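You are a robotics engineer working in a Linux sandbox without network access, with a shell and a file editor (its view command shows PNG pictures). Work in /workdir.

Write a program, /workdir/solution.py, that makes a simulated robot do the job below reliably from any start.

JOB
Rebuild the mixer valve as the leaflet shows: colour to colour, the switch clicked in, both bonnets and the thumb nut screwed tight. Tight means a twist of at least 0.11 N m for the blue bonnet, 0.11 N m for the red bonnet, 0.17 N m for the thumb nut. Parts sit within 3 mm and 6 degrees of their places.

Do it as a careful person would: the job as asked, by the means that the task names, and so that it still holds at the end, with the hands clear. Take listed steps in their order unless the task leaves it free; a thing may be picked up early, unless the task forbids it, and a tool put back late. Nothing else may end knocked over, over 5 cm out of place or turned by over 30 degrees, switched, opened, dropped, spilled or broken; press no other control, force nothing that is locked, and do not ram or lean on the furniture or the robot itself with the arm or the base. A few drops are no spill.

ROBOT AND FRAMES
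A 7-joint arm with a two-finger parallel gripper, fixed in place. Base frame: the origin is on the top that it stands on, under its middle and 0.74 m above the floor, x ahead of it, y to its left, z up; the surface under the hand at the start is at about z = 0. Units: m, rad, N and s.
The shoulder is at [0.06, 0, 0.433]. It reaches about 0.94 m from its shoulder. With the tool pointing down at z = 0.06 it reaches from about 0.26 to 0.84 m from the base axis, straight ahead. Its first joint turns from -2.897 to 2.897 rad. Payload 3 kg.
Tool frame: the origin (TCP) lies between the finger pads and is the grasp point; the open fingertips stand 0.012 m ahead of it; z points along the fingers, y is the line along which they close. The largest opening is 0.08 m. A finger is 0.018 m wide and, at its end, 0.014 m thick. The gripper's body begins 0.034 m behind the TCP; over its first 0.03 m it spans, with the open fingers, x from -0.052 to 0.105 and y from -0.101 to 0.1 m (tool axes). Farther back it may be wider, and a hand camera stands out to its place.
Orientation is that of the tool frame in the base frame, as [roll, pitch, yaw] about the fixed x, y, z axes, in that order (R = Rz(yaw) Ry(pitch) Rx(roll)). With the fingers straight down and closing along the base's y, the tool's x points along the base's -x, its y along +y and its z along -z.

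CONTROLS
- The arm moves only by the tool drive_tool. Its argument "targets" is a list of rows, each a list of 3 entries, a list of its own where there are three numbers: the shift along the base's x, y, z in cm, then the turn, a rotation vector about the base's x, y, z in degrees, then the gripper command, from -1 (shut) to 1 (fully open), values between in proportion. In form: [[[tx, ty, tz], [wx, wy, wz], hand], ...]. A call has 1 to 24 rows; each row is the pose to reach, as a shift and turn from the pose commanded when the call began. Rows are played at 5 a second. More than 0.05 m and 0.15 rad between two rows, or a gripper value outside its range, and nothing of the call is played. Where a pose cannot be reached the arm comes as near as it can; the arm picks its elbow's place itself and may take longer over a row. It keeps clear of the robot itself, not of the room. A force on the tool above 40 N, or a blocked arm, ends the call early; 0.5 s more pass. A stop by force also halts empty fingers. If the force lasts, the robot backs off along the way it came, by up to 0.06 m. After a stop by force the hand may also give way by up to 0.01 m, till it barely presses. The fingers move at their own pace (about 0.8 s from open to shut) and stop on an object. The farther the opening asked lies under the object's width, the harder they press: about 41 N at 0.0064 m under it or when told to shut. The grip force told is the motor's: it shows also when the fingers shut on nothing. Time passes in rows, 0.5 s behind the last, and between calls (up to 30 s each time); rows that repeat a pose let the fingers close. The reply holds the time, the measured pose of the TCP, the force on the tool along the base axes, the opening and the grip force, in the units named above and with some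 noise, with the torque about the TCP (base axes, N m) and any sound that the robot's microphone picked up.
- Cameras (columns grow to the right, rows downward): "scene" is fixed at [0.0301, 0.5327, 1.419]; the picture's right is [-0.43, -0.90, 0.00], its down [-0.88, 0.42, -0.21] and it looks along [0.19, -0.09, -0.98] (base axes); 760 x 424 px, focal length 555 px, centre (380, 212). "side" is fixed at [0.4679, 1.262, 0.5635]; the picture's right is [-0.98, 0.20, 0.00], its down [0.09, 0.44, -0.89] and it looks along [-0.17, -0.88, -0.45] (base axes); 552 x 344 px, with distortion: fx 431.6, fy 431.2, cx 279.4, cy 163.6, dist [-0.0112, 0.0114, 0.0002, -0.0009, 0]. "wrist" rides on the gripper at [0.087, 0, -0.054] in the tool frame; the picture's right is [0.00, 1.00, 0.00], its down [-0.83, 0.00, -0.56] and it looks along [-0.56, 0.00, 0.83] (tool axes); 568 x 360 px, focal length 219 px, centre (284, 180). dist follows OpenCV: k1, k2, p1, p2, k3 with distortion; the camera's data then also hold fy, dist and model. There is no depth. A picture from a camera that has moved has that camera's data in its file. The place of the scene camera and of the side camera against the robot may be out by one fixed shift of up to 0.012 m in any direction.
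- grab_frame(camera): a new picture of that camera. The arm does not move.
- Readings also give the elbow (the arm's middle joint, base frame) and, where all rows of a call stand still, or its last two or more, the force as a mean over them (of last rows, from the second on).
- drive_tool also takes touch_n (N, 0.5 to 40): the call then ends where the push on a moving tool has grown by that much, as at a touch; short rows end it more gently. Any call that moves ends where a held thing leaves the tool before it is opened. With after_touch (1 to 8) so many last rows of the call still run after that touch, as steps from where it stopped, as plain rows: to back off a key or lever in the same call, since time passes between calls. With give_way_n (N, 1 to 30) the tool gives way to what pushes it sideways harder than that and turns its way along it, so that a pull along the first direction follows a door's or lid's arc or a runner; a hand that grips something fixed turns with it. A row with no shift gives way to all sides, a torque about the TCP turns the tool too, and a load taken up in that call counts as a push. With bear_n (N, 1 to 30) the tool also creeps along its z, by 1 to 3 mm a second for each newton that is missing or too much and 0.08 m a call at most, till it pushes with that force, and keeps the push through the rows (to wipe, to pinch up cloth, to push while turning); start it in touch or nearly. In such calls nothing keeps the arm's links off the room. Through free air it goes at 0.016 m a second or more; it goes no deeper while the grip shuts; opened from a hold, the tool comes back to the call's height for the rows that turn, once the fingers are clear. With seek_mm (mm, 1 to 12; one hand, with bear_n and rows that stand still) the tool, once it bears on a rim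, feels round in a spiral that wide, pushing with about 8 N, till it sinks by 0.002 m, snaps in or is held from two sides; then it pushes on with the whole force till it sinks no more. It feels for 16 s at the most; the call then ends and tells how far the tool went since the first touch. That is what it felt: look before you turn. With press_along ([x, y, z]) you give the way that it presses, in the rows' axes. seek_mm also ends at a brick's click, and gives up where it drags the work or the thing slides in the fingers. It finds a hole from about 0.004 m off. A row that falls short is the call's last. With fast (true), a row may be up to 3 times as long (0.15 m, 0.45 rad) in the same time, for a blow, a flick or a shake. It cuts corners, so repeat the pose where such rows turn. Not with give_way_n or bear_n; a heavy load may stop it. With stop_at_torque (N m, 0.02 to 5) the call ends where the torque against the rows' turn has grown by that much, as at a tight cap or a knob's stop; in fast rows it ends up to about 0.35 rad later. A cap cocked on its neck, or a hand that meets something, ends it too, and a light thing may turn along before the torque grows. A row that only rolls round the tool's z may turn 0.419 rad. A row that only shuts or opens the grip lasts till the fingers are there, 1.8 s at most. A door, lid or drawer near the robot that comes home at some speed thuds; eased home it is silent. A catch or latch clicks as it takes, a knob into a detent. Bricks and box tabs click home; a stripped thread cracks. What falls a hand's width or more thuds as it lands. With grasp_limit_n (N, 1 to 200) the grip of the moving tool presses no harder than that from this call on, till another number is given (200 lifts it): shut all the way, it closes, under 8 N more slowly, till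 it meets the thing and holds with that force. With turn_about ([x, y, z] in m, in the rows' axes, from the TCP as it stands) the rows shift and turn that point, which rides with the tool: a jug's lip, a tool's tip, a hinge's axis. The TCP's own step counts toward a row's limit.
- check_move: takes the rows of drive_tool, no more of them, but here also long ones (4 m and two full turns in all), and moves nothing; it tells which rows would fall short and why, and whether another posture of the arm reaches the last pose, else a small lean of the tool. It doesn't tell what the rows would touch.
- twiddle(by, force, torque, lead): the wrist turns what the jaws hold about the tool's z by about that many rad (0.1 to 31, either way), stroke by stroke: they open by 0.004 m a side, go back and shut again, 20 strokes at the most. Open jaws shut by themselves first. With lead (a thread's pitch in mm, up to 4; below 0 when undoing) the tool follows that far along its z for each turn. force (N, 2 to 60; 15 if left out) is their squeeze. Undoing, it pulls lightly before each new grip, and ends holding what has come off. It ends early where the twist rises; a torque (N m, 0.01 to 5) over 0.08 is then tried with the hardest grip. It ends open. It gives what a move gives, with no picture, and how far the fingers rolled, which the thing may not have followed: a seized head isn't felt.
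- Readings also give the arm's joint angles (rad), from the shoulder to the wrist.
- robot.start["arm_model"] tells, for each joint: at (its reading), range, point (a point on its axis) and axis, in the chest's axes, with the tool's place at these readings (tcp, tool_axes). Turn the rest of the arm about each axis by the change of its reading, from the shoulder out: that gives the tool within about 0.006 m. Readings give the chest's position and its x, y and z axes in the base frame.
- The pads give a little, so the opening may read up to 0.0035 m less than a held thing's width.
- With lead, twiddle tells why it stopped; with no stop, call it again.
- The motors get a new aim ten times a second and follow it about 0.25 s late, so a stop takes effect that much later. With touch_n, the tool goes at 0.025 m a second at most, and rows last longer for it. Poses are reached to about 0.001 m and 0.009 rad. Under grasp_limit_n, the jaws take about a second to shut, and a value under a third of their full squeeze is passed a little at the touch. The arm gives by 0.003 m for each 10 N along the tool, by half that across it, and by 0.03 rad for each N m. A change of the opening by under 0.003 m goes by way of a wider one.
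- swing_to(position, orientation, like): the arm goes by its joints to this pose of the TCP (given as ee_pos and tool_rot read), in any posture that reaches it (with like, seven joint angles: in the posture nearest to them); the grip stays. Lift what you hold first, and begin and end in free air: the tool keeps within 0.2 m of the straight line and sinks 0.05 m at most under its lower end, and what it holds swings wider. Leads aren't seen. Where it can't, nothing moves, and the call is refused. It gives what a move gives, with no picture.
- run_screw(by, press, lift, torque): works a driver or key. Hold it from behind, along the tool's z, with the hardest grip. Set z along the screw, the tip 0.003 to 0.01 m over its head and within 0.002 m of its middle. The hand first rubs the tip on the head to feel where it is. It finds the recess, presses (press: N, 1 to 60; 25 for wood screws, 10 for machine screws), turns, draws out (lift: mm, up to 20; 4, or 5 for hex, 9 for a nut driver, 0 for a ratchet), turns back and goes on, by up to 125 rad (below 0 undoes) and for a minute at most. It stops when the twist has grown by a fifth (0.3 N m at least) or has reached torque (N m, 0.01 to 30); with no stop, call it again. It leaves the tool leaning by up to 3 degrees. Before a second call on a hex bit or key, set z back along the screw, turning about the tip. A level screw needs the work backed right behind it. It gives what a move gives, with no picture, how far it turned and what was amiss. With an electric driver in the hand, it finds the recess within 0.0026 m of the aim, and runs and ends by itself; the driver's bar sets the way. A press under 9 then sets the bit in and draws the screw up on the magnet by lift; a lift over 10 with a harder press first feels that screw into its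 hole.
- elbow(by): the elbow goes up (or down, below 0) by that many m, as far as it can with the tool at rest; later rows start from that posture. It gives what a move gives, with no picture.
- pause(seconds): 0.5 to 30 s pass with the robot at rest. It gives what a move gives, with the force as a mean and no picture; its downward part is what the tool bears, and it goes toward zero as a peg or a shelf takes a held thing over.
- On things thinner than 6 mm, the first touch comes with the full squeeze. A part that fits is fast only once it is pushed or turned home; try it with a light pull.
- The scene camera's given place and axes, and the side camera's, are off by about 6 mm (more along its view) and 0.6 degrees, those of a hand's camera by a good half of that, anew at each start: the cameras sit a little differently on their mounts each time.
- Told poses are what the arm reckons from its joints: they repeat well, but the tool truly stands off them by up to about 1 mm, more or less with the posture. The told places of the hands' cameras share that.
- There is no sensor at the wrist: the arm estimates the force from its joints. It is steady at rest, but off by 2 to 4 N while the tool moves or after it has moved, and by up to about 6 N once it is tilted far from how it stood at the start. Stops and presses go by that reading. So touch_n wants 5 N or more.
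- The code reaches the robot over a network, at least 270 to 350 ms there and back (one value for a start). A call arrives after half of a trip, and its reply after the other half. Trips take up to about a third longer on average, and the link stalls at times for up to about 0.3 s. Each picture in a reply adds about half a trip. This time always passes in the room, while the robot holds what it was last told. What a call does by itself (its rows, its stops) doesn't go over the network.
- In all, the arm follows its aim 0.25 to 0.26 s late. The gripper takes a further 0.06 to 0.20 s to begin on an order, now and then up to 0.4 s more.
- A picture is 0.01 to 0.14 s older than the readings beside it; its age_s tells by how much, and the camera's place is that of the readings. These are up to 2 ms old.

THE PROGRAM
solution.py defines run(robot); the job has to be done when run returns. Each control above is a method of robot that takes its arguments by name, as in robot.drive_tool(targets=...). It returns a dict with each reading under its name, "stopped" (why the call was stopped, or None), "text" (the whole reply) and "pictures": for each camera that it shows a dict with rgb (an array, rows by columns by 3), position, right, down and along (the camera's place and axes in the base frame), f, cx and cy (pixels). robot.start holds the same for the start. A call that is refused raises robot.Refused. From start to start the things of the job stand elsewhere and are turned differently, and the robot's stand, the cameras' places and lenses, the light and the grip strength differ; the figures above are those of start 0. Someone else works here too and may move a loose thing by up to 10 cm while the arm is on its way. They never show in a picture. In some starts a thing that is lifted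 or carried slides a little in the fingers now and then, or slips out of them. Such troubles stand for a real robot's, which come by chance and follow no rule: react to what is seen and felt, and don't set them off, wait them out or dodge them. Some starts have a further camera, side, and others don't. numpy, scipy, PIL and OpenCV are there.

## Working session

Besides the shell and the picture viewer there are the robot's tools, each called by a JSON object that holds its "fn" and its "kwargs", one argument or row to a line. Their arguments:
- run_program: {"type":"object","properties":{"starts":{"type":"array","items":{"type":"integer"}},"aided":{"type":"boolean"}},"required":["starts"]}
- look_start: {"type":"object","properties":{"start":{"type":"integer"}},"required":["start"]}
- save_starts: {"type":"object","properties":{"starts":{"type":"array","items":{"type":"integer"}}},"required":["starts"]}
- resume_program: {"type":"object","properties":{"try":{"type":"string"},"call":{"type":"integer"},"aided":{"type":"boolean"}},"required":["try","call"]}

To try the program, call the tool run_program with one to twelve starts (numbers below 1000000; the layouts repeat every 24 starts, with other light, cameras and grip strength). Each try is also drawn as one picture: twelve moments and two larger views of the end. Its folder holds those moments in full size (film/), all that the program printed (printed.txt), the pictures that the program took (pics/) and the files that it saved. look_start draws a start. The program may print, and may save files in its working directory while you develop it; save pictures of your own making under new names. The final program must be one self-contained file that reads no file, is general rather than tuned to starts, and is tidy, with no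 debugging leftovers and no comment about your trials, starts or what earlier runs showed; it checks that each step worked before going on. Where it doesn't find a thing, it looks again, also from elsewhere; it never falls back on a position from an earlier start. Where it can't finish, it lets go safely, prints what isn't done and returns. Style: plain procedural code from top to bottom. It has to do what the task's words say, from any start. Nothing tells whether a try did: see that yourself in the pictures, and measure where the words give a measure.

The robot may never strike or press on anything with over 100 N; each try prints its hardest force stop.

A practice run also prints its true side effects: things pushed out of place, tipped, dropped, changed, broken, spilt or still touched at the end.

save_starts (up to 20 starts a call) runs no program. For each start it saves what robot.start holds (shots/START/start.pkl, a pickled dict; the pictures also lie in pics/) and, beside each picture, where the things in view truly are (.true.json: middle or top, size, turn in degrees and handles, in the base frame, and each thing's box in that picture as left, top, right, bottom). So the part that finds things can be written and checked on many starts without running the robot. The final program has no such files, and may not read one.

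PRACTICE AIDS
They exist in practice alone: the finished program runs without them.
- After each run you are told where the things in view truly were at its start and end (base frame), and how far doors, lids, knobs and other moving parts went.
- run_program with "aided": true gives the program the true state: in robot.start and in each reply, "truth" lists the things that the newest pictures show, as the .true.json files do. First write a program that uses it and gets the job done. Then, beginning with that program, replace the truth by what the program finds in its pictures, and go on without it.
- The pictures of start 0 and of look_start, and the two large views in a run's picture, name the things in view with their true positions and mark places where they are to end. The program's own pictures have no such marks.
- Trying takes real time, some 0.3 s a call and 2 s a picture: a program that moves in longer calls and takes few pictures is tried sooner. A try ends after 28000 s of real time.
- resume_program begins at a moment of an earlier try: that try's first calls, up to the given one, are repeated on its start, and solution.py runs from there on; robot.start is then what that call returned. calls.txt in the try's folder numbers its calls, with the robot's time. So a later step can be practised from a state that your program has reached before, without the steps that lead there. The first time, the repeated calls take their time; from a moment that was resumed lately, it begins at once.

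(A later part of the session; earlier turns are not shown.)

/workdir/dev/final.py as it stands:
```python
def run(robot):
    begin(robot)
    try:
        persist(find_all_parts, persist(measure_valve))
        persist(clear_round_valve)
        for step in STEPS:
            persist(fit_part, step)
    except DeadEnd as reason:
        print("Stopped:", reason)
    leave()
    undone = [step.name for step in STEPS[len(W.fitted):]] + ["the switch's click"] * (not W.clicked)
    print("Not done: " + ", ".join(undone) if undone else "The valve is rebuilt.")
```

{"fn": "run_program", "kwargs": {
  "starts": [1010,1066,1014,1003,1095,1043,1114,1072,1058,1076],
  "aided": true
}}

```text
start 1010: the program ran to its end; ended at 1373 s after 534 calls; force stops 1, the hardest at 40 N; side effects: none; picture: runs/049_start1010/film.png
truly, at the start (base frame, m): ceramic sleeve middle [0.678, 0.286, 0.015], turned 156.0 degrees; white piston middle [0.669, 0.249, 0.009], turned -141.0 degrees; flow spring middle [0.715, 0.267, 0.009], turned 156.0 degrees; steel core middle [0.606, 0.325, 0.015], turned 142.0 degrees; brass tube middle [0.795, 0.257, 0.019], turned -168.0 degrees; blue coil middle [0.649, 0.134, 0.016], turned -163.0 degrees; ceramic sleeve middle [0.295, 0.164, 0.015], turned -168.0 degrees; white piston middle [0.203, 0.187, 0.009], turned -161.0 degrees; flow spring middle [0.146, 0.286, 0.009], turned -153.0 degrees; steel core middle [0.307, 0.219, 0.015], turned -157.0 degrees; brass tube middle [0.203, 0.236, 0.019], turned -151.0 degrees; red coil middle [0.447, 0.189, 0.016], turned 164.0 degrees; steel yoke middle [0.756, 0.122, 0.009], turned 169.0 degrees; cola tile middle [0.298, 0.019, 0.014], turned 149.0 degrees; blue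 bonnet middle [0.594, 0.267, 0.02], turned -165.0 degrees; red bonnet middle [0.487, 0.338, 0.02], turned -173.0 degrees
truly, at the end (base frame, m): ceramic sleeve middle [0.483, 0.18, 0.105], turned -177.0 degrees; white piston middle [0.482, 0.179, 0.099], turned -172.0 degrees; flow spring middle [0.517, 0.222, 0.117], turned -174.0 degrees; steel core middle [0.48, 0.122, 0.105], turned 50.0 degrees; brass tube middle [0.481, 0.122, 0.117], turned 104.0 degrees; blue coil middle [0.52, 0.122, 0.114], turned 166.0 degrees; ceramic sleeve middle [0.517, 0.222, 0.105], turned -137.0 degrees; white piston middle [0.517, 0.222, 0.099], turned -162.0 degrees; steel core middle [0.519, 0.122, 0.105], turned -157.0 degrees; brass tube middle [0.52, 0.122, 0.117], turned 179.0 degrees; red coil middle [0.482, 0.122, 0.114], turned 75.0 degrees; steel yoke middle [0.5, 0.122, 0.126], turned 180.0 degrees; cola tile middle [0.499, 0.255, 0.104], turned -180.0 degrees; blue bonnet middle [0.517, 0.222, 0.113], turned -74.0 degrees; red bonnet middle [0.483, 0.18, 0.113], turned -54.0 degrees; thumb nut middle [0.5, 0.122, 0.142], turned -108.0 degrees
done True

start 1066: the program ran to its end; ended at 1399 s after 590 calls; force stops 0; side effects: none; picture: runs/049_start1066/film.png
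truly, at the start (base frame, m): ceramic sleeve middle [0.663, 0.125, 0.015], turned 151.0 degrees; white piston middle [0.671, 0.202, 0.009], turned 153.0 degrees; flow spring middle [0.709, 0.225, 0.009], turned 168.0 degrees; steel core middle [0.73, 0.06, 0.015], turned 154.0 degrees; brass tube middle [0.715, 0.183, 0.019], turned 180.0 degrees; blue coil middle [0.59, -0.015, 0.016], turned -150.0 degrees; ceramic sleeve middle [0.448, 0.212, 0.015], turned 161.0 degrees; white piston middle [0.203, 0.011, 0.009], turned 165.0 degrees; flow spring middle [0.211, 0.139, 0.009], turned -151.0 degrees; steel core middle [0.403, 0.038, 0.015], turned -147.0 degrees; brass tube middle [0.308, 0.053, 0.019], turned 170.0 degrees; red coil middle [0.316, -0.003, 0.016], turned -156.0 degrees; steel yoke middle [0.741, -0.046, 0.009], turned 179.0 degrees; cola tile middle [0.186, 0.078, 0.014], turned -141.0 degrees; blue bonnet middle [0.595, 0.103, 0.02], turned 158.0 degrees; red bonnet middle [0.409, -0.04, 0.02], turned 147.0 degrees
truly, at the end (base frame, m): ceramic sleeve middle [0.518, 0.072, 0.105], turned -179.0 degrees; white piston middle [0.483, 0.03, 0.099], turned -176.0 degrees; flow spring middle [0.483, 0.03, 0.117], turned -161.0 degrees; steel core middle [0.52, -0.028, 0.105], turned 97.0 degrees; brass tube middle [0.481, -0.028, 0.117], turned 120.0 degrees; blue coil middle [0.52, -0.027, 0.114], turned 179.0 degrees; ceramic sleeve middle [0.483, 0.03, 0.105], turned 161.0 degrees; white piston middle [0.518, 0.073, 0.099], turned -102.0 degrees; flow spring middle [0.517, 0.072, 0.117], turned -108.0 degrees; steel core middle [0.481, -0.028, 0.105], turned -148.0 degrees; brass tube middle [0.52, -0.028, 0.117], turned 170.0 degrees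; red coil middle [0.481, -0.028, 0.114], turned -156.0 degrees; steel yoke middle [0.501, -0.028, 0.126], turned 180.0 degrees; cola tile middle [0.5, 0.106, 0.104], turned 0.0 degrees; blue bonnet middle [0.517, 0.072, 0.113], turned 164.0 degrees; red bonnet middle [0.483, 0.03, 0.113], turned -147.0 degrees
Trouble: the red bonnet was not between the fingers
done True

start 1014: the program ran to its end; ended at 1735 s after 748 calls; force stops 0; side effects: none; picture: runs/049_start1014/film.png
truly, at the start (base frame, m): ceramic sleeve middle [0.549, 0.202, 0.015], turned -153.0 degrees; white piston middle [0.624, 0.017, 0.009], turned 173.0 degrees; flow spring middle [0.698, 0.149, 0.009], turned 170.0 degrees; steel core middle [0.7, 0.092, 0.015], turned -154.0 degrees; brass tube middle [0.768, 0.038, 0.019], turned 173.0 degrees; blue coil middle [0.608, -0.045, 0.016], turned -156.0 degrees; ceramic sleeve middle [0.325, 0.168, 0.015], turned -146.0 degrees; white piston middle [0.347, 0.096, 0.009], turned -156.0 degrees; flow spring middle [0.304, 0.205, 0.009], turned -172.0 degrees; steel core middle [0.382, 0.124, 0.015], turned 166.0 degrees; brass tube middle [0.316, -0.022, 0.019], turned 164.0 degrees; red coil middle [0.409, 0.026, 0.016], turned -148.0 degrees; steel yoke middle [0.763, -0.015, 0.009], turned 158.0 degrees; cola tile middle [0.17, -0.059, 0.014], turned -158.0 degrees; blue bonnet middle [0.559, 0.143, 0.02], turned -179.0 degrees; red bonnet middle [0.428, 0.105, 0.02], turned -169.0 degrees
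truly, at the end (base frame, m): ceramic sleeve middle [0.483, 0.03, 0.105], turned -153.0 degrees; white piston middle [0.483, 0.03, 0.099], turned -157.0 degrees; flow spring middle [0.484, 0.03, 0.117], turned 109.0 degrees; steel core middle [0.48, -0.028, 0.105], turned -163.0 degrees; brass tube middle [0.481, -0.028, 0.117], turned 117.0 degrees; blue coil middle [0.521, -0.028, 0.114], turned -126.0 degrees; ceramic sleeve middle [0.518, 0.072, 0.105], turned 155.0 degrees; white piston middle [0.517, 0.072, 0.099], turned 141.0 degrees; flow spring middle [0.518, 0.072, 0.117], turned -175.0 degrees; steel core middle [0.52, -0.028, 0.105], turned 163.0 degrees; brass tube middle [0.52, -0.028, 0.117], turned -166.0 degrees; red coil middle [0.482, -0.028, 0.114], turned -148.0 degrees; steel yoke middle [0.501, -0.028, 0.126], turned 179.0 degrees; cola tile middle [0.499, 0.105, 0.104], turned 0.0 degrees; blue bonnet middle [0.517, 0.072, 0.113], turned 93.0 degrees; red bonnet middle [0.483, 0.03, 0.113], turned -165.0 degrees
Trouble: the nut slipped out of the fingers
Trouble: the nut slipped out of the fingers
done True

start 1003: the program ran to its end; ended at 1330 s after 544 calls; force stops 0; side effects: none; picture: runs/049_start1003/film.png
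truly, at the start (base frame, m): ceramic sleeve middle [0.509, -0.373, 0.015], turned 109.0 degrees; white piston middle [0.551, -0.43, 0.009], turned 174.0 degrees; flow spring middle [0.587, -0.441, 0.009], turned 103.0 degrees; steel core middle [0.445, -0.464, 0.015], turned 133.0 degrees; brass tube middle [0.643, -0.434, 0.019], turned 131.0 degrees; blue coil middle [0.44, -0.37, 0.016], turned 137.0 degrees; ceramic sleeve middle [0.454, -0.151, 0.015], turned 119.0 degrees; white piston middle [0.161, -0.123, 0.009], turned 98.0 degrees; flow spring middle [0.324, -0.067, 0.009], turned 131.0 degrees; steel core middle [0.251, -0.294, 0.015], turned 102.0 degrees; brass tube middle [0.253, -0.083, 0.019], turned 159.0 degrees; red coil middle [0.182, -0.304, 0.016], turned 120.0 degrees; steel yoke middle [0.519, -0.525, 0.009], turned 139.0 degrees; cola tile middle [0.19, -0.098, 0.014], turned 148.0 degrees; blue bonnet middle [0.541, -0.302, 0.02], turned 141.0 degrees; red bonnet middle [0.357, -0.25, 0.02], turned 123.0 degrees
truly, at the end (base frame, m): ceramic sleeve middle [0.417, -0.315, 0.105], turned 119.0 degrees; white piston middle [0.363, -0.32, 0.099], turned 138.0 degrees; flow spring middle [0.363, -0.321, 0.117], turned 149.0 degrees; brass tube middle [0.32, -0.36, 0.117], turned 57.0 degrees; blue coil middle [0.349, -0.388, 0.114], turned 92.0 degrees; ceramic sleeve middle [0.363, -0.32, 0.105], turned 77.0 degrees; white piston middle [0.417, -0.315, 0.099], turned -119.0 degrees; flow spring middle [0.417, -0.316, 0.117], turned 28.0 degrees; steel core middle [0.348, -0.387, 0.105], turned 117.0 degrees; brass tube middle [0.348, -0.388, 0.117], turned 174.0 degrees; red coil middle [0.321, -0.361, 0.114], turned -165.0 degrees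; steel yoke middle [0.333, -0.374, 0.126], turned 135.0 degrees; cola tile middle [0.428, -0.279, 0.104], turned -45.0 degrees; blue bonnet middle [0.416, -0.315, 0.113], turned -170.0 degrees; red bonnet middle [0.363, -0.32, 0.113], turned -7.0 degrees; thumb nut middle [0.334, -0.373, 0.142], turned 155.0 degrees
done True

start 1095: the program ran to its end; ended at 1414 s after 602 calls; force stops 0; side effects: none; picture: runs/049_start1095/film.png
truly, at the start (base frame, m): ceramic sleeve middle [0.473, -0.105, 0.015], turned -18.0 degrees; white piston middle [0.329, -0.165, 0.009], turned -6.0 degrees; flow spring middle [0.216, -0.15, 0.009], turned 14.0 degrees; steel core middle [0.456, -0.198, 0.015], turned 35.0 degrees; brass tube middle [0.29, -0.065, 0.019], turned -25.0 degrees; blue coil middle [0.415, -0.089, 0.016], turned -17.0 degrees; ceramic sleeve middle [0.672, -0.131, 0.015], turned -10.0 degrees; white piston middle [0.747, -0.296, 0.009], turned -17.0 degrees; steel core middle [0.693, -0.282, 0.015], turned -34.0 degrees; brass tube middle [0.893, -0.134, 0.019], turned -12.0 degrees; red coil middle [0.7, -0.04, 0.016], turned 21.0 degrees; steel yoke middle [0.264, -0.199, 0.009], turned 5.0 degrees; cola tile middle [0.78, -0.2, 0.014], turned 29.0 degrees; blue bonnet middle [0.464, -0.261, 0.02], turned 20.0 degrees; red bonnet middle [0.565, -0.272, 0.02], turned 19.0 degrees; thumb nut middle [0.153, -0.171, 0.007], turned -26.0 degrees
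truly, at the end (base frame, m): ceramic sleeve middle [0.566, -0.131, 0.105], turned 73.0 degrees; white piston middle [0.566, -0.13, 0.099], turned -36.0 degrees; flow spring middle [0.533, -0.172, 0.117], turned -17.0 degrees; steel core middle [0.57, -0.072, 0.105], turned 154.0 degrees; brass tube middle [0.57, -0.072, 0.117], turned -24.0 degrees; blue coil middle [0.53, -0.073, 0.114], turned -17.0 degrees; ceramic sleeve middle [0.533, -0.172, 0.105], turned -11.0 degrees; white piston middle [0.533, -0.172, 0.099], turned -78.0 degrees; steel core middle [0.53, -0.072, 0.105], turned 38.0 degrees; brass tube middle [0.53, -0.073, 0.117], turned -55.0 degrees; red coil middle [0.57, -0.072, 0.114], turned -70.0 degrees; steel yoke middle [0.549, -0.072, 0.126], turned 0.0 degrees; cola tile middle [0.55, -0.205, 0.104], turned -180.0 degrees; blue bonnet middle [0.533, -0.172, 0.113], turned 51.0 degrees; red bonnet middle [0.567, -0.13, 0.113], turned 142.0 degrees; thumb nut middle [0.55, -0.072, 0.142], turned -3.0 degrees
Trouble: the tube slipped out of the fingers
done True

start 1043: the program ran to its end; ended at 1547 s after 666 calls; force stops 0; side effects: none; picture: runs/049_start1043/film.png
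truly, at the start (base frame, m): ceramic sleeve middle [0.552, -0.138, 0.015], turned 97.0 degrees; white piston middle [0.615, -0.136, 0.009], turned 130.0 degrees; flow spring middle [0.608, -0.241, 0.009], turned 169.0 degrees; steel core middle [0.417, -0.29, 0.015], turned 144.0 degrees; brass tube middle [0.641, -0.318, 0.019], turned 157.0 degrees; blue coil middle [0.458, -0.18, 0.016], turned 133.0 degrees; ceramic sleeve middle [0.45, -0.048, 0.015], turned 131.0 degrees; white piston middle [0.394, 0.076, 0.009], turned 130.0 degrees; flow spring middle [0.236, 0.111, 0.009], turned 110.0 degrees; steel core middle [0.296, -0.074, 0.015], turned 128.0 degrees; brass tube middle [0.325, 0.158, 0.019], turned 140.0 degrees; red coil middle [0.253, -0.106, 0.016], turned 160.0 degrees; steel yoke middle [0.551, -0.391, 0.009], turned 111.0 degrees; cola tile middle [0.232, 0.058, 0.014], turned 112.0 degrees; blue bonnet middle [0.539, -0.254, 0.02], turned 124.0 degrees; red bonnet middle [0.347, -0.016, 0.02], turned 107.0 degrees
truly, at the end (base frame, m): ceramic sleeve middle [0.398, -0.144, 0.105], turned 52.0 degrees; white piston middle [0.398, -0.143, 0.099], turned 145.0 degrees; flow spring middle [0.398, -0.143, 0.117], turned -146.0 degrees; brass tube middle [0.356, -0.183, 0.117], turned 113.0 degrees; blue coil middle [0.384, -0.212, 0.114], turned 148.0 degrees; ceramic sleeve middle [0.452, -0.138, 0.105], turned 82.0 degrees; white piston middle [0.451, -0.138, 0.099], turned 86.0 degrees; flow spring middle [0.452, -0.138, 0.117], turned 95.0 degrees; steel core middle [0.383, -0.211, 0.105], turned -93.0 degrees; brass tube middle [0.384, -0.211, 0.117], turned 126.0 degrees; red coil middle [0.356, -0.183, 0.114], turned -154.0 degrees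; steel yoke middle [0.37, -0.197, 0.126], turned -45.0 degrees; cola tile middle [0.464, -0.103, 0.104], turned 135.0 degrees; blue bonnet middle [0.452, -0.138, 0.113], turned 145.0 degrees; red bonnet middle [0.398, -0.143, 0.113], turned 10.0 degrees; thumb nut middle [0.369, -0.196, 0.142], turned 170.0 degrees
Trouble: the red bonnet is no longer where it was
Trouble: the core slipped out of the fingers
Trouble: the core slipped out of the fingers
done True

start 1114: the program ran to its end; ended at 1365 s after 568 calls; force stops 0; side effects: none; picture: runs/049_start1114/film.png
truly, at the start (base frame, m): ceramic sleeve middle [0.663, 0.125, 0.015], turned 151.0 degrees; white piston middle [0.671, 0.202, 0.009], turned 153.0 degrees; flow spring middle [0.709, 0.225, 0.009], turned 168.0 degrees; steel core middle [0.73, 0.06, 0.015], turned 154.0 degrees; brass tube middle [0.715, 0.183, 0.019], turned 180.0 degrees; blue coil middle [0.59, -0.015, 0.016], turned -150.0 degrees; ceramic sleeve middle [0.448, 0.212, 0.015], turned 161.0 degrees; white piston middle [0.203, 0.011, 0.009], turned 165.0 degrees; flow spring middle [0.211, 0.139, 0.009], turned -151.0 degrees; steel core middle [0.403, 0.038, 0.015], turned -147.0 degrees; brass tube middle [0.308, 0.053, 0.019], turned 170.0 degrees; red coil middle [0.316, -0.003, 0.016], turned -156.0 degrees; steel yoke middle [0.741, -0.046, 0.009], turned 179.0 degrees; cola tile middle [0.186, 0.078, 0.014], turned -141.0 degrees; blue bonnet middle [0.595, 0.103, 0.02], turned 158.0 degrees; red bonnet middle [0.409, -0.04, 0.02], turned 147.0 degrees
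truly, at the end (base frame, m): ceramic sleeve middle [0.517, 0.072, 0.105], turned 121.0 degrees; white piston middle [0.483, 0.029, 0.099], turned 154.0 degrees; flow spring middle [0.482, 0.03, 0.117], turned 109.0 degrees; steel core middle [0.52, -0.028, 0.105], turned -176.0 degrees; brass tube middle [0.481, -0.028, 0.117], turned -150.0 degrees; blue coil middle [0.519, -0.028, 0.114], turned -151.0 degrees; ceramic sleeve middle [0.483, 0.029, 0.105], turned 161.0 degrees; white piston middle [0.516, 0.072, 0.099], turned -164.0 degrees; brass tube middle [0.519, -0.028, 0.117], turned 143.0 degrees; red coil middle [0.481, -0.028, 0.114], turned -66.0 degrees; steel yoke middle [0.5, -0.028, 0.126], turned 180.0 degrees; cola tile middle [0.499, 0.105, 0.104], turned 0.0 degrees; blue bonnet middle [0.517, 0.072, 0.113], turned 162.0 degrees; red bonnet middle [0.483, 0.03, 0.113], turned -179.0 degrees; thumb nut middle [0.5, -0.028, 0.142], turned 116.0 degrees; micro switch middle [0.522, 0.02, 0.101], turned 180.0 degrees
done True

start 1072: the program ran to its end; ended at 1285 s after 545 calls; force stops 0; side effects: none; picture: runs/049_start1072/film.png
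truly, at the start (base frame, m): ceramic sleeve middle [0.637, 0.248, 0.015], turned 177.0 degrees; white piston middle [0.681, 0.171, 0.009], turned -165.0 degrees; flow spring middle [0.739, 0.375, 0.009], turned -169.0 degrees; steel core middle [0.715, 0.197, 0.015], turned 147.0 degrees; brass tube middle [0.84, 0.195, 0.019], turned -157.0 degrees; blue coil middle [0.582, 0.214, 0.016], turned 162.0 degrees; ceramic sleeve middle [0.375, 0.281, 0.015], turned 162.0 degrees; white piston middle [0.267, 0.297, 0.009], turned 163.0 degrees; flow spring middle [0.22, 0.17, 0.009], turned 144.0 degrees; steel core middle [0.332, 0.095, 0.015], turned -178.0 degrees; brass tube middle [0.166, 0.241, 0.019], turned 179.0 degrees; red coil middle [0.39, 0.156, 0.016], turned -178.0 degrees; steel yoke middle [0.748, 0.15, 0.009], turned -179.0 degrees; cola tile middle [0.231, 0.064, 0.014], turned 162.0 degrees; blue bonnet middle [0.568, 0.294, 0.02], turned -171.0 degrees; red bonnet middle [0.333, 0.229, 0.02], turned 151.0 degrees
truly, at the end (base frame, m): ceramic sleeve middle [0.517, 0.222, 0.105], turned 148.0 degrees; white piston middle [0.517, 0.222, 0.099], turned -165.0 degrees; flow spring middle [0.483, 0.18, 0.117], turned -169.0 degrees; steel core middle [0.481, 0.122, 0.105], turned 58.0 degrees; brass tube middle [0.519, 0.122, 0.117], turned -157.0 degrees; blue coil middle [0.519, 0.122, 0.114], turned -108.0 degrees; ceramic sleeve middle [0.483, 0.179, 0.105], turned 143.0 degrees; white piston middle [0.483, 0.18, 0.099], turned 163.0 degrees; flow spring middle [0.517, 0.222, 0.117], turned 145.0 degrees; steel core middle [0.519, 0.122, 0.105], turned 152.0 degrees; brass tube middle [0.48, 0.122, 0.117], turned 119.0 degrees; red coil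 middle [0.48, 0.122, 0.114], turned -149.0 degrees; steel yoke middle [0.501, 0.122, 0.126], turned 180.0 degrees; cola tile middle [0.499, 0.254, 0.104], turned -180.0 degrees; blue bonnet middle [0.517, 0.222, 0.113], turned -76.0 degrees; red bonnet middle [0.483, 0.18, 0.113], turned -174.0 degrees
Trouble: the sleeve is no longer where it was
done True

start 1058: the program ran to its end; ended at 1322 s after 543 calls; force stops 0; side effects: none; picture: runs/049_start1058/film.png
truly, at the start (base frame, m): ceramic sleeve middle [0.678, 0.286, 0.015], turned 156.0 degrees; white piston middle [0.669, 0.249, 0.009], turned -141.0 degrees; flow spring middle [0.715, 0.267, 0.009], turned 156.0 degrees; steel core middle [0.606, 0.325, 0.015], turned 142.0 degrees; brass tube middle [0.795, 0.257, 0.019], turned -168.0 degrees; blue coil middle [0.649, 0.134, 0.016], turned -163.0 degrees; ceramic sleeve middle [0.295, 0.164, 0.015], turned -168.0 degrees; white piston middle [0.203, 0.187, 0.009], turned -161.0 degrees; flow spring middle [0.146, 0.286, 0.009], turned -153.0 degrees; steel core middle [0.307, 0.219, 0.015], turned -157.0 degrees; brass tube middle [0.203, 0.236, 0.019], turned -151.0 degrees; red coil middle [0.447, 0.189, 0.016], turned 164.0 degrees; steel yoke middle [0.756, 0.122, 0.009], turned 169.0 degrees; cola tile middle [0.298, 0.019, 0.014], turned 149.0 degrees; blue bonnet middle [0.594, 0.267, 0.02], turned -165.0 degrees; red bonnet middle [0.487, 0.338, 0.02], turned -173.0 degrees
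truly, at the end (base frame, m): ceramic sleeve middle [0.483, 0.18, 0.105], turned -173.0 degrees; white piston middle [0.483, 0.181, 0.099], turned -171.0 degrees; steel core middle [0.481, 0.122, 0.105], turned 78.0 degrees; brass tube middle [0.481, 0.122, 0.117], turned 103.0 degrees; blue coil middle [0.519, 0.122, 0.114], turned 167.0 degrees; ceramic sleeve middle [0.517, 0.222, 0.105], turned 162.0 degrees; white piston middle [0.518, 0.223, 0.099], turned -134.0 degrees; flow spring middle [0.484, 0.18, 0.117], turned 177.0 degrees; steel core middle [0.519, 0.122, 0.105], turned 173.0 degrees; brass tube middle [0.519, 0.122, 0.117], turned 178.0 degrees; red coil middle [0.481, 0.122, 0.114], turned 164.0 degrees; steel yoke middle [0.501, 0.122, 0.126], turned -180.0 degrees; cola tile middle [0.501, 0.255, 0.104], turned -1.0 degrees; blue bonnet middle [0.517, 0.222, 0.113], turned -71.0 degrees; red bonnet middle [0.483, 0.18, 0.113], turned -50.0 degrees; thumb nut middle [0.5, 0.122, 0.142], turned -111.0 degrees
Trouble: the red coil is no longer where it was
done True

start 1076: the program ran to its end; ended at 1242 s after 517 calls; force stops 0; side effects: none; picture: runs/049_start1076/film.png
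truly, at the start (base frame, m): ceramic sleeve middle [0.444, 0.117, 0.015], turned -6.0 degrees; white piston middle [0.316, -0.09, 0.009], turned -12.0 degrees; flow spring middle [0.199, -0.045, 0.009], turned 2.0 degrees; steel core middle [0.254, 0.108, 0.015], turned 32.0 degrees; brass tube middle [0.265, 0.227, 0.019], turned 31.0 degrees; blue coil middle [0.395, 0.21, 0.016], turned -11.0 degrees; ceramic sleeve middle [0.67, 0.043, 0.015], turned 9.0 degrees; white piston middle [0.761, 0.022, 0.009], turned 2.0 degrees; flow spring middle [0.716, -0.013, 0.009], turned 0.0 degrees; steel core middle [0.73, 0.059, 0.015], turned 12.0 degrees; brass tube middle [0.79, 0.221, 0.019], turned -22.0 degrees; red coil middle [0.607, 0.199, 0.016], turned -17.0 degrees; steel yoke middle [0.277, 0.055, 0.009], turned -7.0 degrees; cola tile middle [0.755, 0.1, 0.014], turned -11.0 degrees; blue bonnet middle [0.371, 0.124, 0.02], turned -8.0 degrees; red bonnet middle [0.583, 0.114, 0.02], turned 14.0 degrees
truly, at the end (base frame, m): white piston middle [0.483, 0.078, 0.099], turned -9.0 degrees; flow spring middle [0.483, 0.078, 0.117], turned -27.0 degrees; steel core middle [0.481, 0.178, 0.105], turned -29.0 degrees; brass tube middle [0.52, 0.178, 0.117], turned -29.0 degrees; blue coil middle [0.481, 0.178, 0.114], turned -41.0 degrees; ceramic sleeve middle [0.483, 0.077, 0.105], turned 40.0 degrees; white piston middle [0.518, 0.119, 0.099], turned -26.0 degrees; flow spring middle [0.518, 0.12, 0.117], turned -1.0 degrees; steel core middle [0.52, 0.178, 0.105], turned 11.0 degrees; brass tube middle [0.481, 0.178, 0.117], turned 38.0 degrees; red coil middle [0.521, 0.178, 0.114], turned 13.0 degrees; steel yoke middle [0.5, 0.178, 0.126], turned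 0.0 degrees; cola tile middle [0.5, 0.045, 0.104], turned -180.0 degrees; blue bonnet middle [0.483, 0.078, 0.113], turned 27.0 degrees; red bonnet middle [0.517, 0.12, 0.113], turned 141.0 degrees; thumb nut middle [0.5, 0.178, 0.142], turned 28.0 degrees
done True
```

```bash
cd /workdir; grep -n -B7 -A5 "!.*[Ff]orce" runs/049_start1010/dev.txt | cut -c1-190 | grep -v "plans\|truth" | head -40; python3 tools/stats.py 049 | tail -32; grep -h "  twist" runs/049_*/dev.txt | awk '{print $4,$5}' | sort | uniq -c; grep -h "survey" runs/049_*/dev.txt | cut -c1-110
```

```text
12-[49 117] restage switch [(11.5, 8.9, array([ 0.1 ,  0.41,  0.02,  2.81, -1.73,  0.11,  0.71]), array([-0.05, -0.11, -0.99]), array([0., 0., 1.]))]
13-[53 125]   there switch [ 0.18  0.59 -0.01] doubt 1.4
14-[56 130]   between [0.02 0.14 0.18] z 0.24
15-[57 132]   shut 11.5 23.4 [-0.6 -0.1  1.2]
16-[58 132]   in hand [-0.02  0.02  0.05] match 0.45 foot [ 0.99  0.02 22.  ] axis [11.71  0.  ]
17-[58 132]   carry [87. 87. 87. 72. 72. 72. 72. 72. 72. 72. 72. 72. 72. 72. 72. 72. 72. 72. 61.]
18-[59 138]   carried [-0.44 -0.98  0.14] [-0.61  0.09  0.46 -0.07 -0.88  0.18  0.63]
19:[61 143]     ! None stopped in row 8: the force on the tool changed by as much a
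20-[61 143]   down True [-0.05 -1.25 -0.08] [ 0.3 -1.3  0. ]
21-[66 150]   there switch [ 0.18 -0.94 -0.01] doubt 1.4
22-[69 155]   between [ 0.21 -0.43  0.32] z -0.15
23-[70 157]   shut 11.2 22.6 [ 0.9 -1.3  1.7]
24-[71 157]   in hand [-0.51 -0.03  0.05] match 0.53 foot [-0.23 -0.03 23.98] axis [0.13 0.  ]
--
39-[87 185]   shut 18.2 23.2 [-0.5 -1.9  0.8]
40-[88 185]   in hand [-0.06  0.06  0.05] match 0.66 foot [-0.65  0.06 28.19] axis [ 0.13 -0.  ]
42-[88 185]   carry [ 93.  93.  93.  93.  93.  93. 103. 103. 133. 143. 153. 163. 163. 163. 145.]
43-[89 190]   carried [ 0.05 -0.18  0.04] [-0.16  0.01  0.13 -0.01 -0.15  0.01  0.1 ]
44-[90 190]   in hand [-0.03 -0.03  0.04] match 0.64 foot [-0.68  0.03 28.23] axis [ 0.13 -0.  ]
45-[90 190]   valve [0.31 0.05 0.18 0.01] match 0.63
46:[92 196]     ! None stopped in row 14: the force on the tool changed by as much 
47-[92 196]   lower sleeve True [ 0.07 -0.47 -0.65] [-1.4 -0.9  1.4]
48-[95 199]   valve [ 0.12 -0.09  0.12  0.18] match 0.67
49-[95 199]   seat sleeve [ 0.39  0.   -0.4  -0.19  0.6  -0.  ] match 0.78
51-[96 201] == STEP 2 sleeve
--
54-[103 212]   shut 18.2 22.7 [-0.7 -2.1  0.1]
55-[104 212]   in hand [0.12 0.08 0.03] match 0.68 foot [-0.5   0.08 28.53] axis [ 0.34 -0.  ]
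57-[104 212]   carry [ 93.  93.  93.  93.  93.  93.  93.  93. 133. 143. 153. 153. 153. 145. 145.]
58-[105 218]   carried [ 0.51  0.17 -0.29] [-0.2   0.01  0.17 -0.01 -0.21  0.    0.16]
59-[106 218]   in hand [-0.02 -0.02  0.02] match 0.65 foot [-0.51  0.06 28.56] axis [ 0.34 -0.  ]
60-[106 218]   valve [ 0.31  0.17  0.05 -0.  ] match 0.62
61:[108 224]     ! None stopped in row 14: the force on the tool changed by as much 
62-[108 224]   lower sleeve True [ 0.06 -0.47 -0.37] [-0.4 -1.3  1.2]
63-[111 226]   valve [-0.1   0.24  0.06 -0.08] match 0.62
64-[111 226]   seat sleeve [ 0.11  0.18 -0.88 -1.98 -0.76 -0.  ] match 0.73
66-[112 229] == STEP 3 piston
--
105-[165 326]   shut 11.2 22.3 [0.6 0.9 0.3]
106-[166 326]   in hand [-0.31  0.04 -0.01] match 0.62 foot [-0.66  0.04 22.65] axis [-0.03 -0.  ]
switch n=10 seeks 0 touch 1.8..3.1 | seat z -1.2..2.0 tilt 6.2 xy 0.5 match [0.41 0.6 ] | hand [0.04 0.28 0.49] [0.33 0.48]
sleeve n=20 seeks 4 touch -1.0..11.7 | seat z -2.1..1.0 tilt 4.2 xy 0.5 match [0.57 0.72] | hand [0.07 0.28 0.47] [0.36 0.58]
piston n=20 seeks 0 touch -1.3..0.6 | seat z -3.1..0.2 tilt 1.4 xy 0.3 match [0.   0.66] | hand [0.01 0.21 0.22] [0.34 0.51]
spring n=20 seeks 4 touch -1.1..9.0 | seat z -1.5..0.2 tilt 5.6 xy 0.4 match [0.41 0.72] | hand [0.02 0.38 0.47] [0.35 0.56]
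bonnet n=20 seeks 3 touch -2.0..9.7 | seat z -2.9..1.2 tilt 5.7 xy 0.9 match [0.34 0.57] | hand [0.12 0.36 1.05] [0.31 0.52]
core   n=20 seeks 8 touch -0.9..8.7 | seat z -2.6..-0.4 tilt 5.8 xy 0.6 match [0.47 0.69] | hand [0.01 0.28 1.03] [0.39 0.6 ]
tube   n=20 seeks 2 touch -1.2..21.5 | seat z -2.9..0.5 tilt 8.1 xy 0.9 match [0.5 0.6] | hand [0.04 0.25 0.48] [0.3  0.46]
coil   n=20 seeks 0 touch -1.2..0.5 | seat z -1.8..-0.0 tilt 3.0 xy 1.1 match [0.5 0.7] | hand [0.1  0.24 0.5 ] [0.35 0.54]
yoke   n=10 seeks 2 touch -1.0..14.0 | seat z -1.1..-0.2 tilt 2.9 xy 1.3 match [0.51 0.72] | hand [0.34 0.4  1.24] [0.32 0.66]
nut    n=10 seeks 1 touch -1.8..3.4 | seat z -1.3..-0.7 tilt 4.4 xy 0.4 match [0.56 0.78] | hand [0.05 0.45 0.23] [0.45 0.57]
tile   n=10 seeks 5 touch -1.0..8.4 | seat z -1.5..0.5 tilt 3.6 xy 0.6 match [0.6  0.78] | hand [0.06 0.25 0.89] [0.31 0.7 ]
     20 0.15 True
     20 0.19 True
     11 0.21 True
      5 0.25 False
     26 0.25 True
      2 0.31 False
      9 0.31 True
[31 51] survey 15 ['core'] (6.7, 'blue coil')
[58 117] survey 27 [] (14.6, 'core')
[34 58] survey 16 [] (5.5, 'piston')
[34 50] survey 17 [] (7.0, 'tile')
[32 52] survey 16 [] (9.7, 'blue coil')
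[32 52] survey 16 [] (7.2, 'red coil')
[30 50] survey 15 [] (6.0, 'spring')
[30 46] survey 15 [] (9.7, 'spring')
[35 60] survey 17 [] (8.7, 'spring')
[32 51] survey 16 [] (2.7, 'tile')
[32 53] survey 15 [] (9.4, 'spring')
```

```bash
cd /workdir && grep "  ! " runs/049_start1010/dev.txt | cut -c1-110 | sed 's/^\[[0-9 ]*\]//; s/row [0-9]*/row/' | sort | uniq -c; n=$(grep -n "  ! " runs/049_start1010/dev.txt | grep -i "above\|40\|exceed\|blocked\|limit" | head -3); echo "$n" | cut -c1-150; cat runs/049_start1010/printed.txt; grep -h "click" runs/049_*/dev.txt | cut -c1-80; grep -h "  twist\|== STEP 1[67]\|== STEP [789] " runs/049_*/dev.txt | grep -B1 -A1 False | cut -c1-90 | head -40
```

```text
      3      ! None stopped in row: it sank and bears again, or is held from t
      8      ! None stopped in row: the force on the tool changed by as much 
      6      ! None stopped in row: the force on the tool changed by as much a
      1      ! None stopped in row: the force on the tool passed its limit at
      8      ! None stopped in row: the torque grew by the amount asked; the c
      1      ! None the arm has no room for the strokes
      1      ! None the twist at the wrist rose to the torque asked for
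      1      ! snap 
143:[205 408]     ! None stopped in row 18: the force on the tool changed by as much 
252:[353 853]     ! None stopped in row 20: the force on the tool passed its limit at
done True
[106 228]   click True -2.0 [0.7 2.  2.1]
[76 169]   click True -2.0 [ 0.1 -1.6 -0.2]
[104 216]   click True -3.0 [-0.5 -0.6  2.1]
[131 295]   click True -2.0 [-1.7  3.8  1.3]
[99 216]   click True -3.0 [-2.   2.8  6.7]
[72 162]   click True -2.0 [-0.9 -1.5  0.9]
[73 153]   click True -4.0 [-0.7  3.4  4.1]
[79 172]   click True -2.0 [ 0.6 -3.8 -0.2]
[101 214]   click True -2.0 [-0.2 -1.9 -0.1]
[94 215]   click True -4.0 [-2.7 -0.3  1. ]
[192 377] == STEP 7 red bonnet
[222 542]   twist 0.25 False at 0.60 grip 22.9
[226 548]   twist 0.19 True at 0.24 grip 23.1
--
[235 561] == STEP 8 blue bonnet
[264 696]   twist 0.25 False at 0.59 grip 22.8
[268 702]   twist 0.19 True at 0.02 grip 23.2
--
[421 975] == STEP 16 nut
[472 1228]   twist 0.31 False at 0.60 grip 23.0
[476 1235]   twist 0.25 False at 0.60 grip 23.2
[480 1242]   twist 0.21 True at 0.23 grip 23.0
--
[205 370] == STEP 7 red bonnet
[233 498]   twist 0.25 False at 0.60 grip 21.4
[237 503]   twist 0.19 True at 0.16 grip 22.5
--
[519 1110] == STEP 16 nut
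[568 1358]   twist 0.31 False at 0.61 grip 28.0
[572 1364]   twist 0.25 False at 0.61 grip 27.5
[576 1370]   twist 0.21 True at 0.21 grip 28.3
```

```bash
cd /workdir && sed -n 240,262p runs/049_start1010/dev.txt | cut -c1-170
```

```text
[335 816]   carry [93. 93. 93. 82. 82. 82. 82. 82. 82. 82. 71.]
[336 820]   carried [ 0.13  0.58 -0.07] [-0.02 -0.    0.02  0.   -0.03 -0.    0.02]
[338 825]   down False [ 0.96  0.13 -0.86] [ 0.1 -2.4  3.7]
[343 831]   there tube [ 0.98  0.25 -0.  ] doubt 0.8
[346 836]   between [0.64 0.43 0.02] z 0.04
[347 838]   shut 16.299999999999997 23.0 [-1.1 -1.   0.3]
[348 838]   in hand [ 0.59 -0.26 -0.03] match 0.64 foot [ 0.71 -0.26 31.93] axis [-0.35  0.  ]
[348 838]   plans [(5, 5.6, 8.4), (4, 5.6, 8.4), (10, 5.6, 7.4), (11, 5.6, 7.2)]
[348 838]   carry [ 97.  97.  97.  97.  97.  97. 117. 117. 117. 137. 157. 177. 187. 187. 187. 187. 177. 168. 168.]
[350 846]   carried [-0.36  0.24  0.01] [ 0.05  0.   -0.05 -0.    0.05  0.   -0.03]
[351 846]   in hand [ 0.04  0.03 -0.12] match 0.56 foot [ 0.76 -0.24 31.81] axis [-0.35  0.  ]
[351 846]   valve [ 0.32 -0.28  0.06 -0.06] match 0.66
[353 853]     ! None stopped in row 20: the force on the tool passed its limit at
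[353 853]   lower tube True [-0.68 -0.21  8.15] [-0.8  0.1  1.9]
[356 856]   valve [ 0.38 -0.09  0.06 -0.05] match 0.65
[356 856]   seat tube [-0.11 -0.01 -1.92 -3.8   3.9  -0.  ] match 0.60
[357 858]   truth [(array([19.6,  0.4, 27. ]), 0), (array([-20.4,   0.5,  27. ]), 0)]
[357 858] == STEP 13 red coil
[361 863]   there red coil [-0.13 -0.82 -0.03] doubt 4.5
[364 868]   between [-0.14  0.51  0.29] z -0.21
[365 870]   shut 28.8 23.0 [-0.3 -1.7  0.3]
[366 870]   in hand [-0.77  0.32  0.16] match 0.61 foot [-1.    0.32 30.42] axis [-0.06 -0.  ]
[366 870]   plans [(3, 9.3, 10.8), (7, 7.9, 10.2), (1, 7.3, 9.8), (2, 6.4, 9.1)]
```

```bash
cd /workdir && python3 tools/strip.py solution.py && python3 -m py_compile solution.py && diff tmp/final_040.py solution.py; grep -n "dev\b\|DEV\|open(\|truth\|pickle\|sleep" solution.py; cp solution.py tmp/final_050.py; grep -n "#" solution.py | grep -v "# -----" | cut -c1-150
```

```text
unused in place {'view'}
unused in place {'view'}
unused in place {'view'}
unused globals set()
undefined set()
W never read set() never set set()
1885 lines; over 120: 0 max 120
1193a1194,1200
> def plainness(view, shape, T):
>     """How nearly (0 to 1) a picture shows a shape's inside in the very hue of its surroundings."""
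>     inside, around = (pixels_at(view, rings_round(view, shape, T, *scales)) for scales in ((0.1, 0.8), (1.5, 2.2)))
>     change = np.log(inside / np.median(around, 0))
>     return max(1 - np.linalg.norm(change[:, [0, 2]] - change[:, 1:2], axis=1).mean() / 0.12, 0)
> 
> 
1195,1196c1202,1203
<     """Added doubt about a lost part where the fingers found nothing, where such an outline was from the start,
<     amid clutter, or not level with the bench."""
---
>     """Added doubt about a lost part where it could not be taken, where such an outline was from the start,
>     amid clutter, on bare bench, or not level with the bench."""
1202,1203c1209,1210
<     cluttered = np.mean([clutter(view, shape, T) for view in views])
<     return more + (cluttered / 0.08) ** 2 + (height_over_ground(shape, T) / 0.7) ** 2
---
>     cluttered, plain = np.mean([(clutter(view, shape, T), plainness(view, shape, T)) for view in views], 0)
>     return more + (cluttered / 0.08) ** 2 + (8 * plain) ** 2 + (height_over_ground(shape, T) / 0.7) ** 2
1607c1614,1615
<         raise Trouble(f"the {part.name} can't be reached")
---
>         W.failed.append(part.pose)
>         lose(part, "can't be reached where it seems to be")
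18:W = SimpleNamespace()  # what is known about the robot and the bench
97:# The valve's frame lies on its top face at the foot of the stud, x toward the red side.
111:# The leaflet's frame lies in the middle of its lower edge, z up the sheet, y into it.
133:# For each part: how many there are, its look (red, blue, brightness, hollow top; see tint_of), the slack of
134:# those numbers, and how clearly its outline shows.
150:MOTTLES = {"piston": (0.03, 0.06), "spring": (0.25, 0.08)}  # how mottled the top looks, and the slack
151:# For each kind of part: the TCP's height over its foot when it is held for fitting, and its width there.
154:# Where the outline doesn't tell which end is up: a pale patch of the part and a dark one.
159:SLIGHT = ("piston", "spring", "core")  # small and grey, so the most easily mistaken
306:    W.joint_range[3, 0] = 0.52  # the elbow never straightens fully
395:    if len(T) > 200:  # in lots, to spare memory
429:CARRY = 50.0  # a carried part's foot stays this far over the bench, above any other part
606:LEVER = 100.0  # turns enter the fits in hundredths of a radian, which moves things about as much as 1 mm
1084:    off[:4] *= min(0.4 + headroom, 1)  # in glare all colours fade
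1085:    if not stands(T):  # other faces of it are in the light
1087:    if ground_under(T[:3, 3]):  # its surroundings are not the bench
1207:    if ground_under(T[:3, 3]):  # on the valve it may rest on a ring or a socket
1296:GAP = 5.0  # room beside each open finger on the way down
1298:LEANS = (-0.54, 0.88)  # how far the hand can lean either way with its fingertips at the bench
1299:STYLES = [(0, 0), (-0.3, 0), (0.3, 0), (-0.7, 0), (0.7, 0), (-0.5, -0.8), (0.5, 0.8)]  # see postures
1552:    W.bench = bench[np.linalg.norm(bench - T[:3, 3], axis=1) > 60]  # should the way fail, another spot comes next
1680:    if step.torque:  # the wrist should have room to start the thread before the fingers first open
1695:    if step.rest > step.end and not step.torque:  # the part slides into the sleeve, and the fingers stay above that
1697:    if step.name == "switch":  # a stop by force can pull it out of its catch again
1706:        if step.torque and (W.tool - home)[2, 3] < step.rest - 3.5:  # its thread is not where it should be
1738:    move(touched, 1.5, rest=1)  # the hand eases off after a touch, which lifts the part from its thread
1751:        yaw = yaw_of(W.tool) + np.clip(W.joints[6] + 0.5, -2.5, 2.5)  # leaves the wrist room both ways
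1817:    W.setbacks = (Trouble, robot.Refused, ValueError, IndexError)  # the last two: a search that came up empty
```

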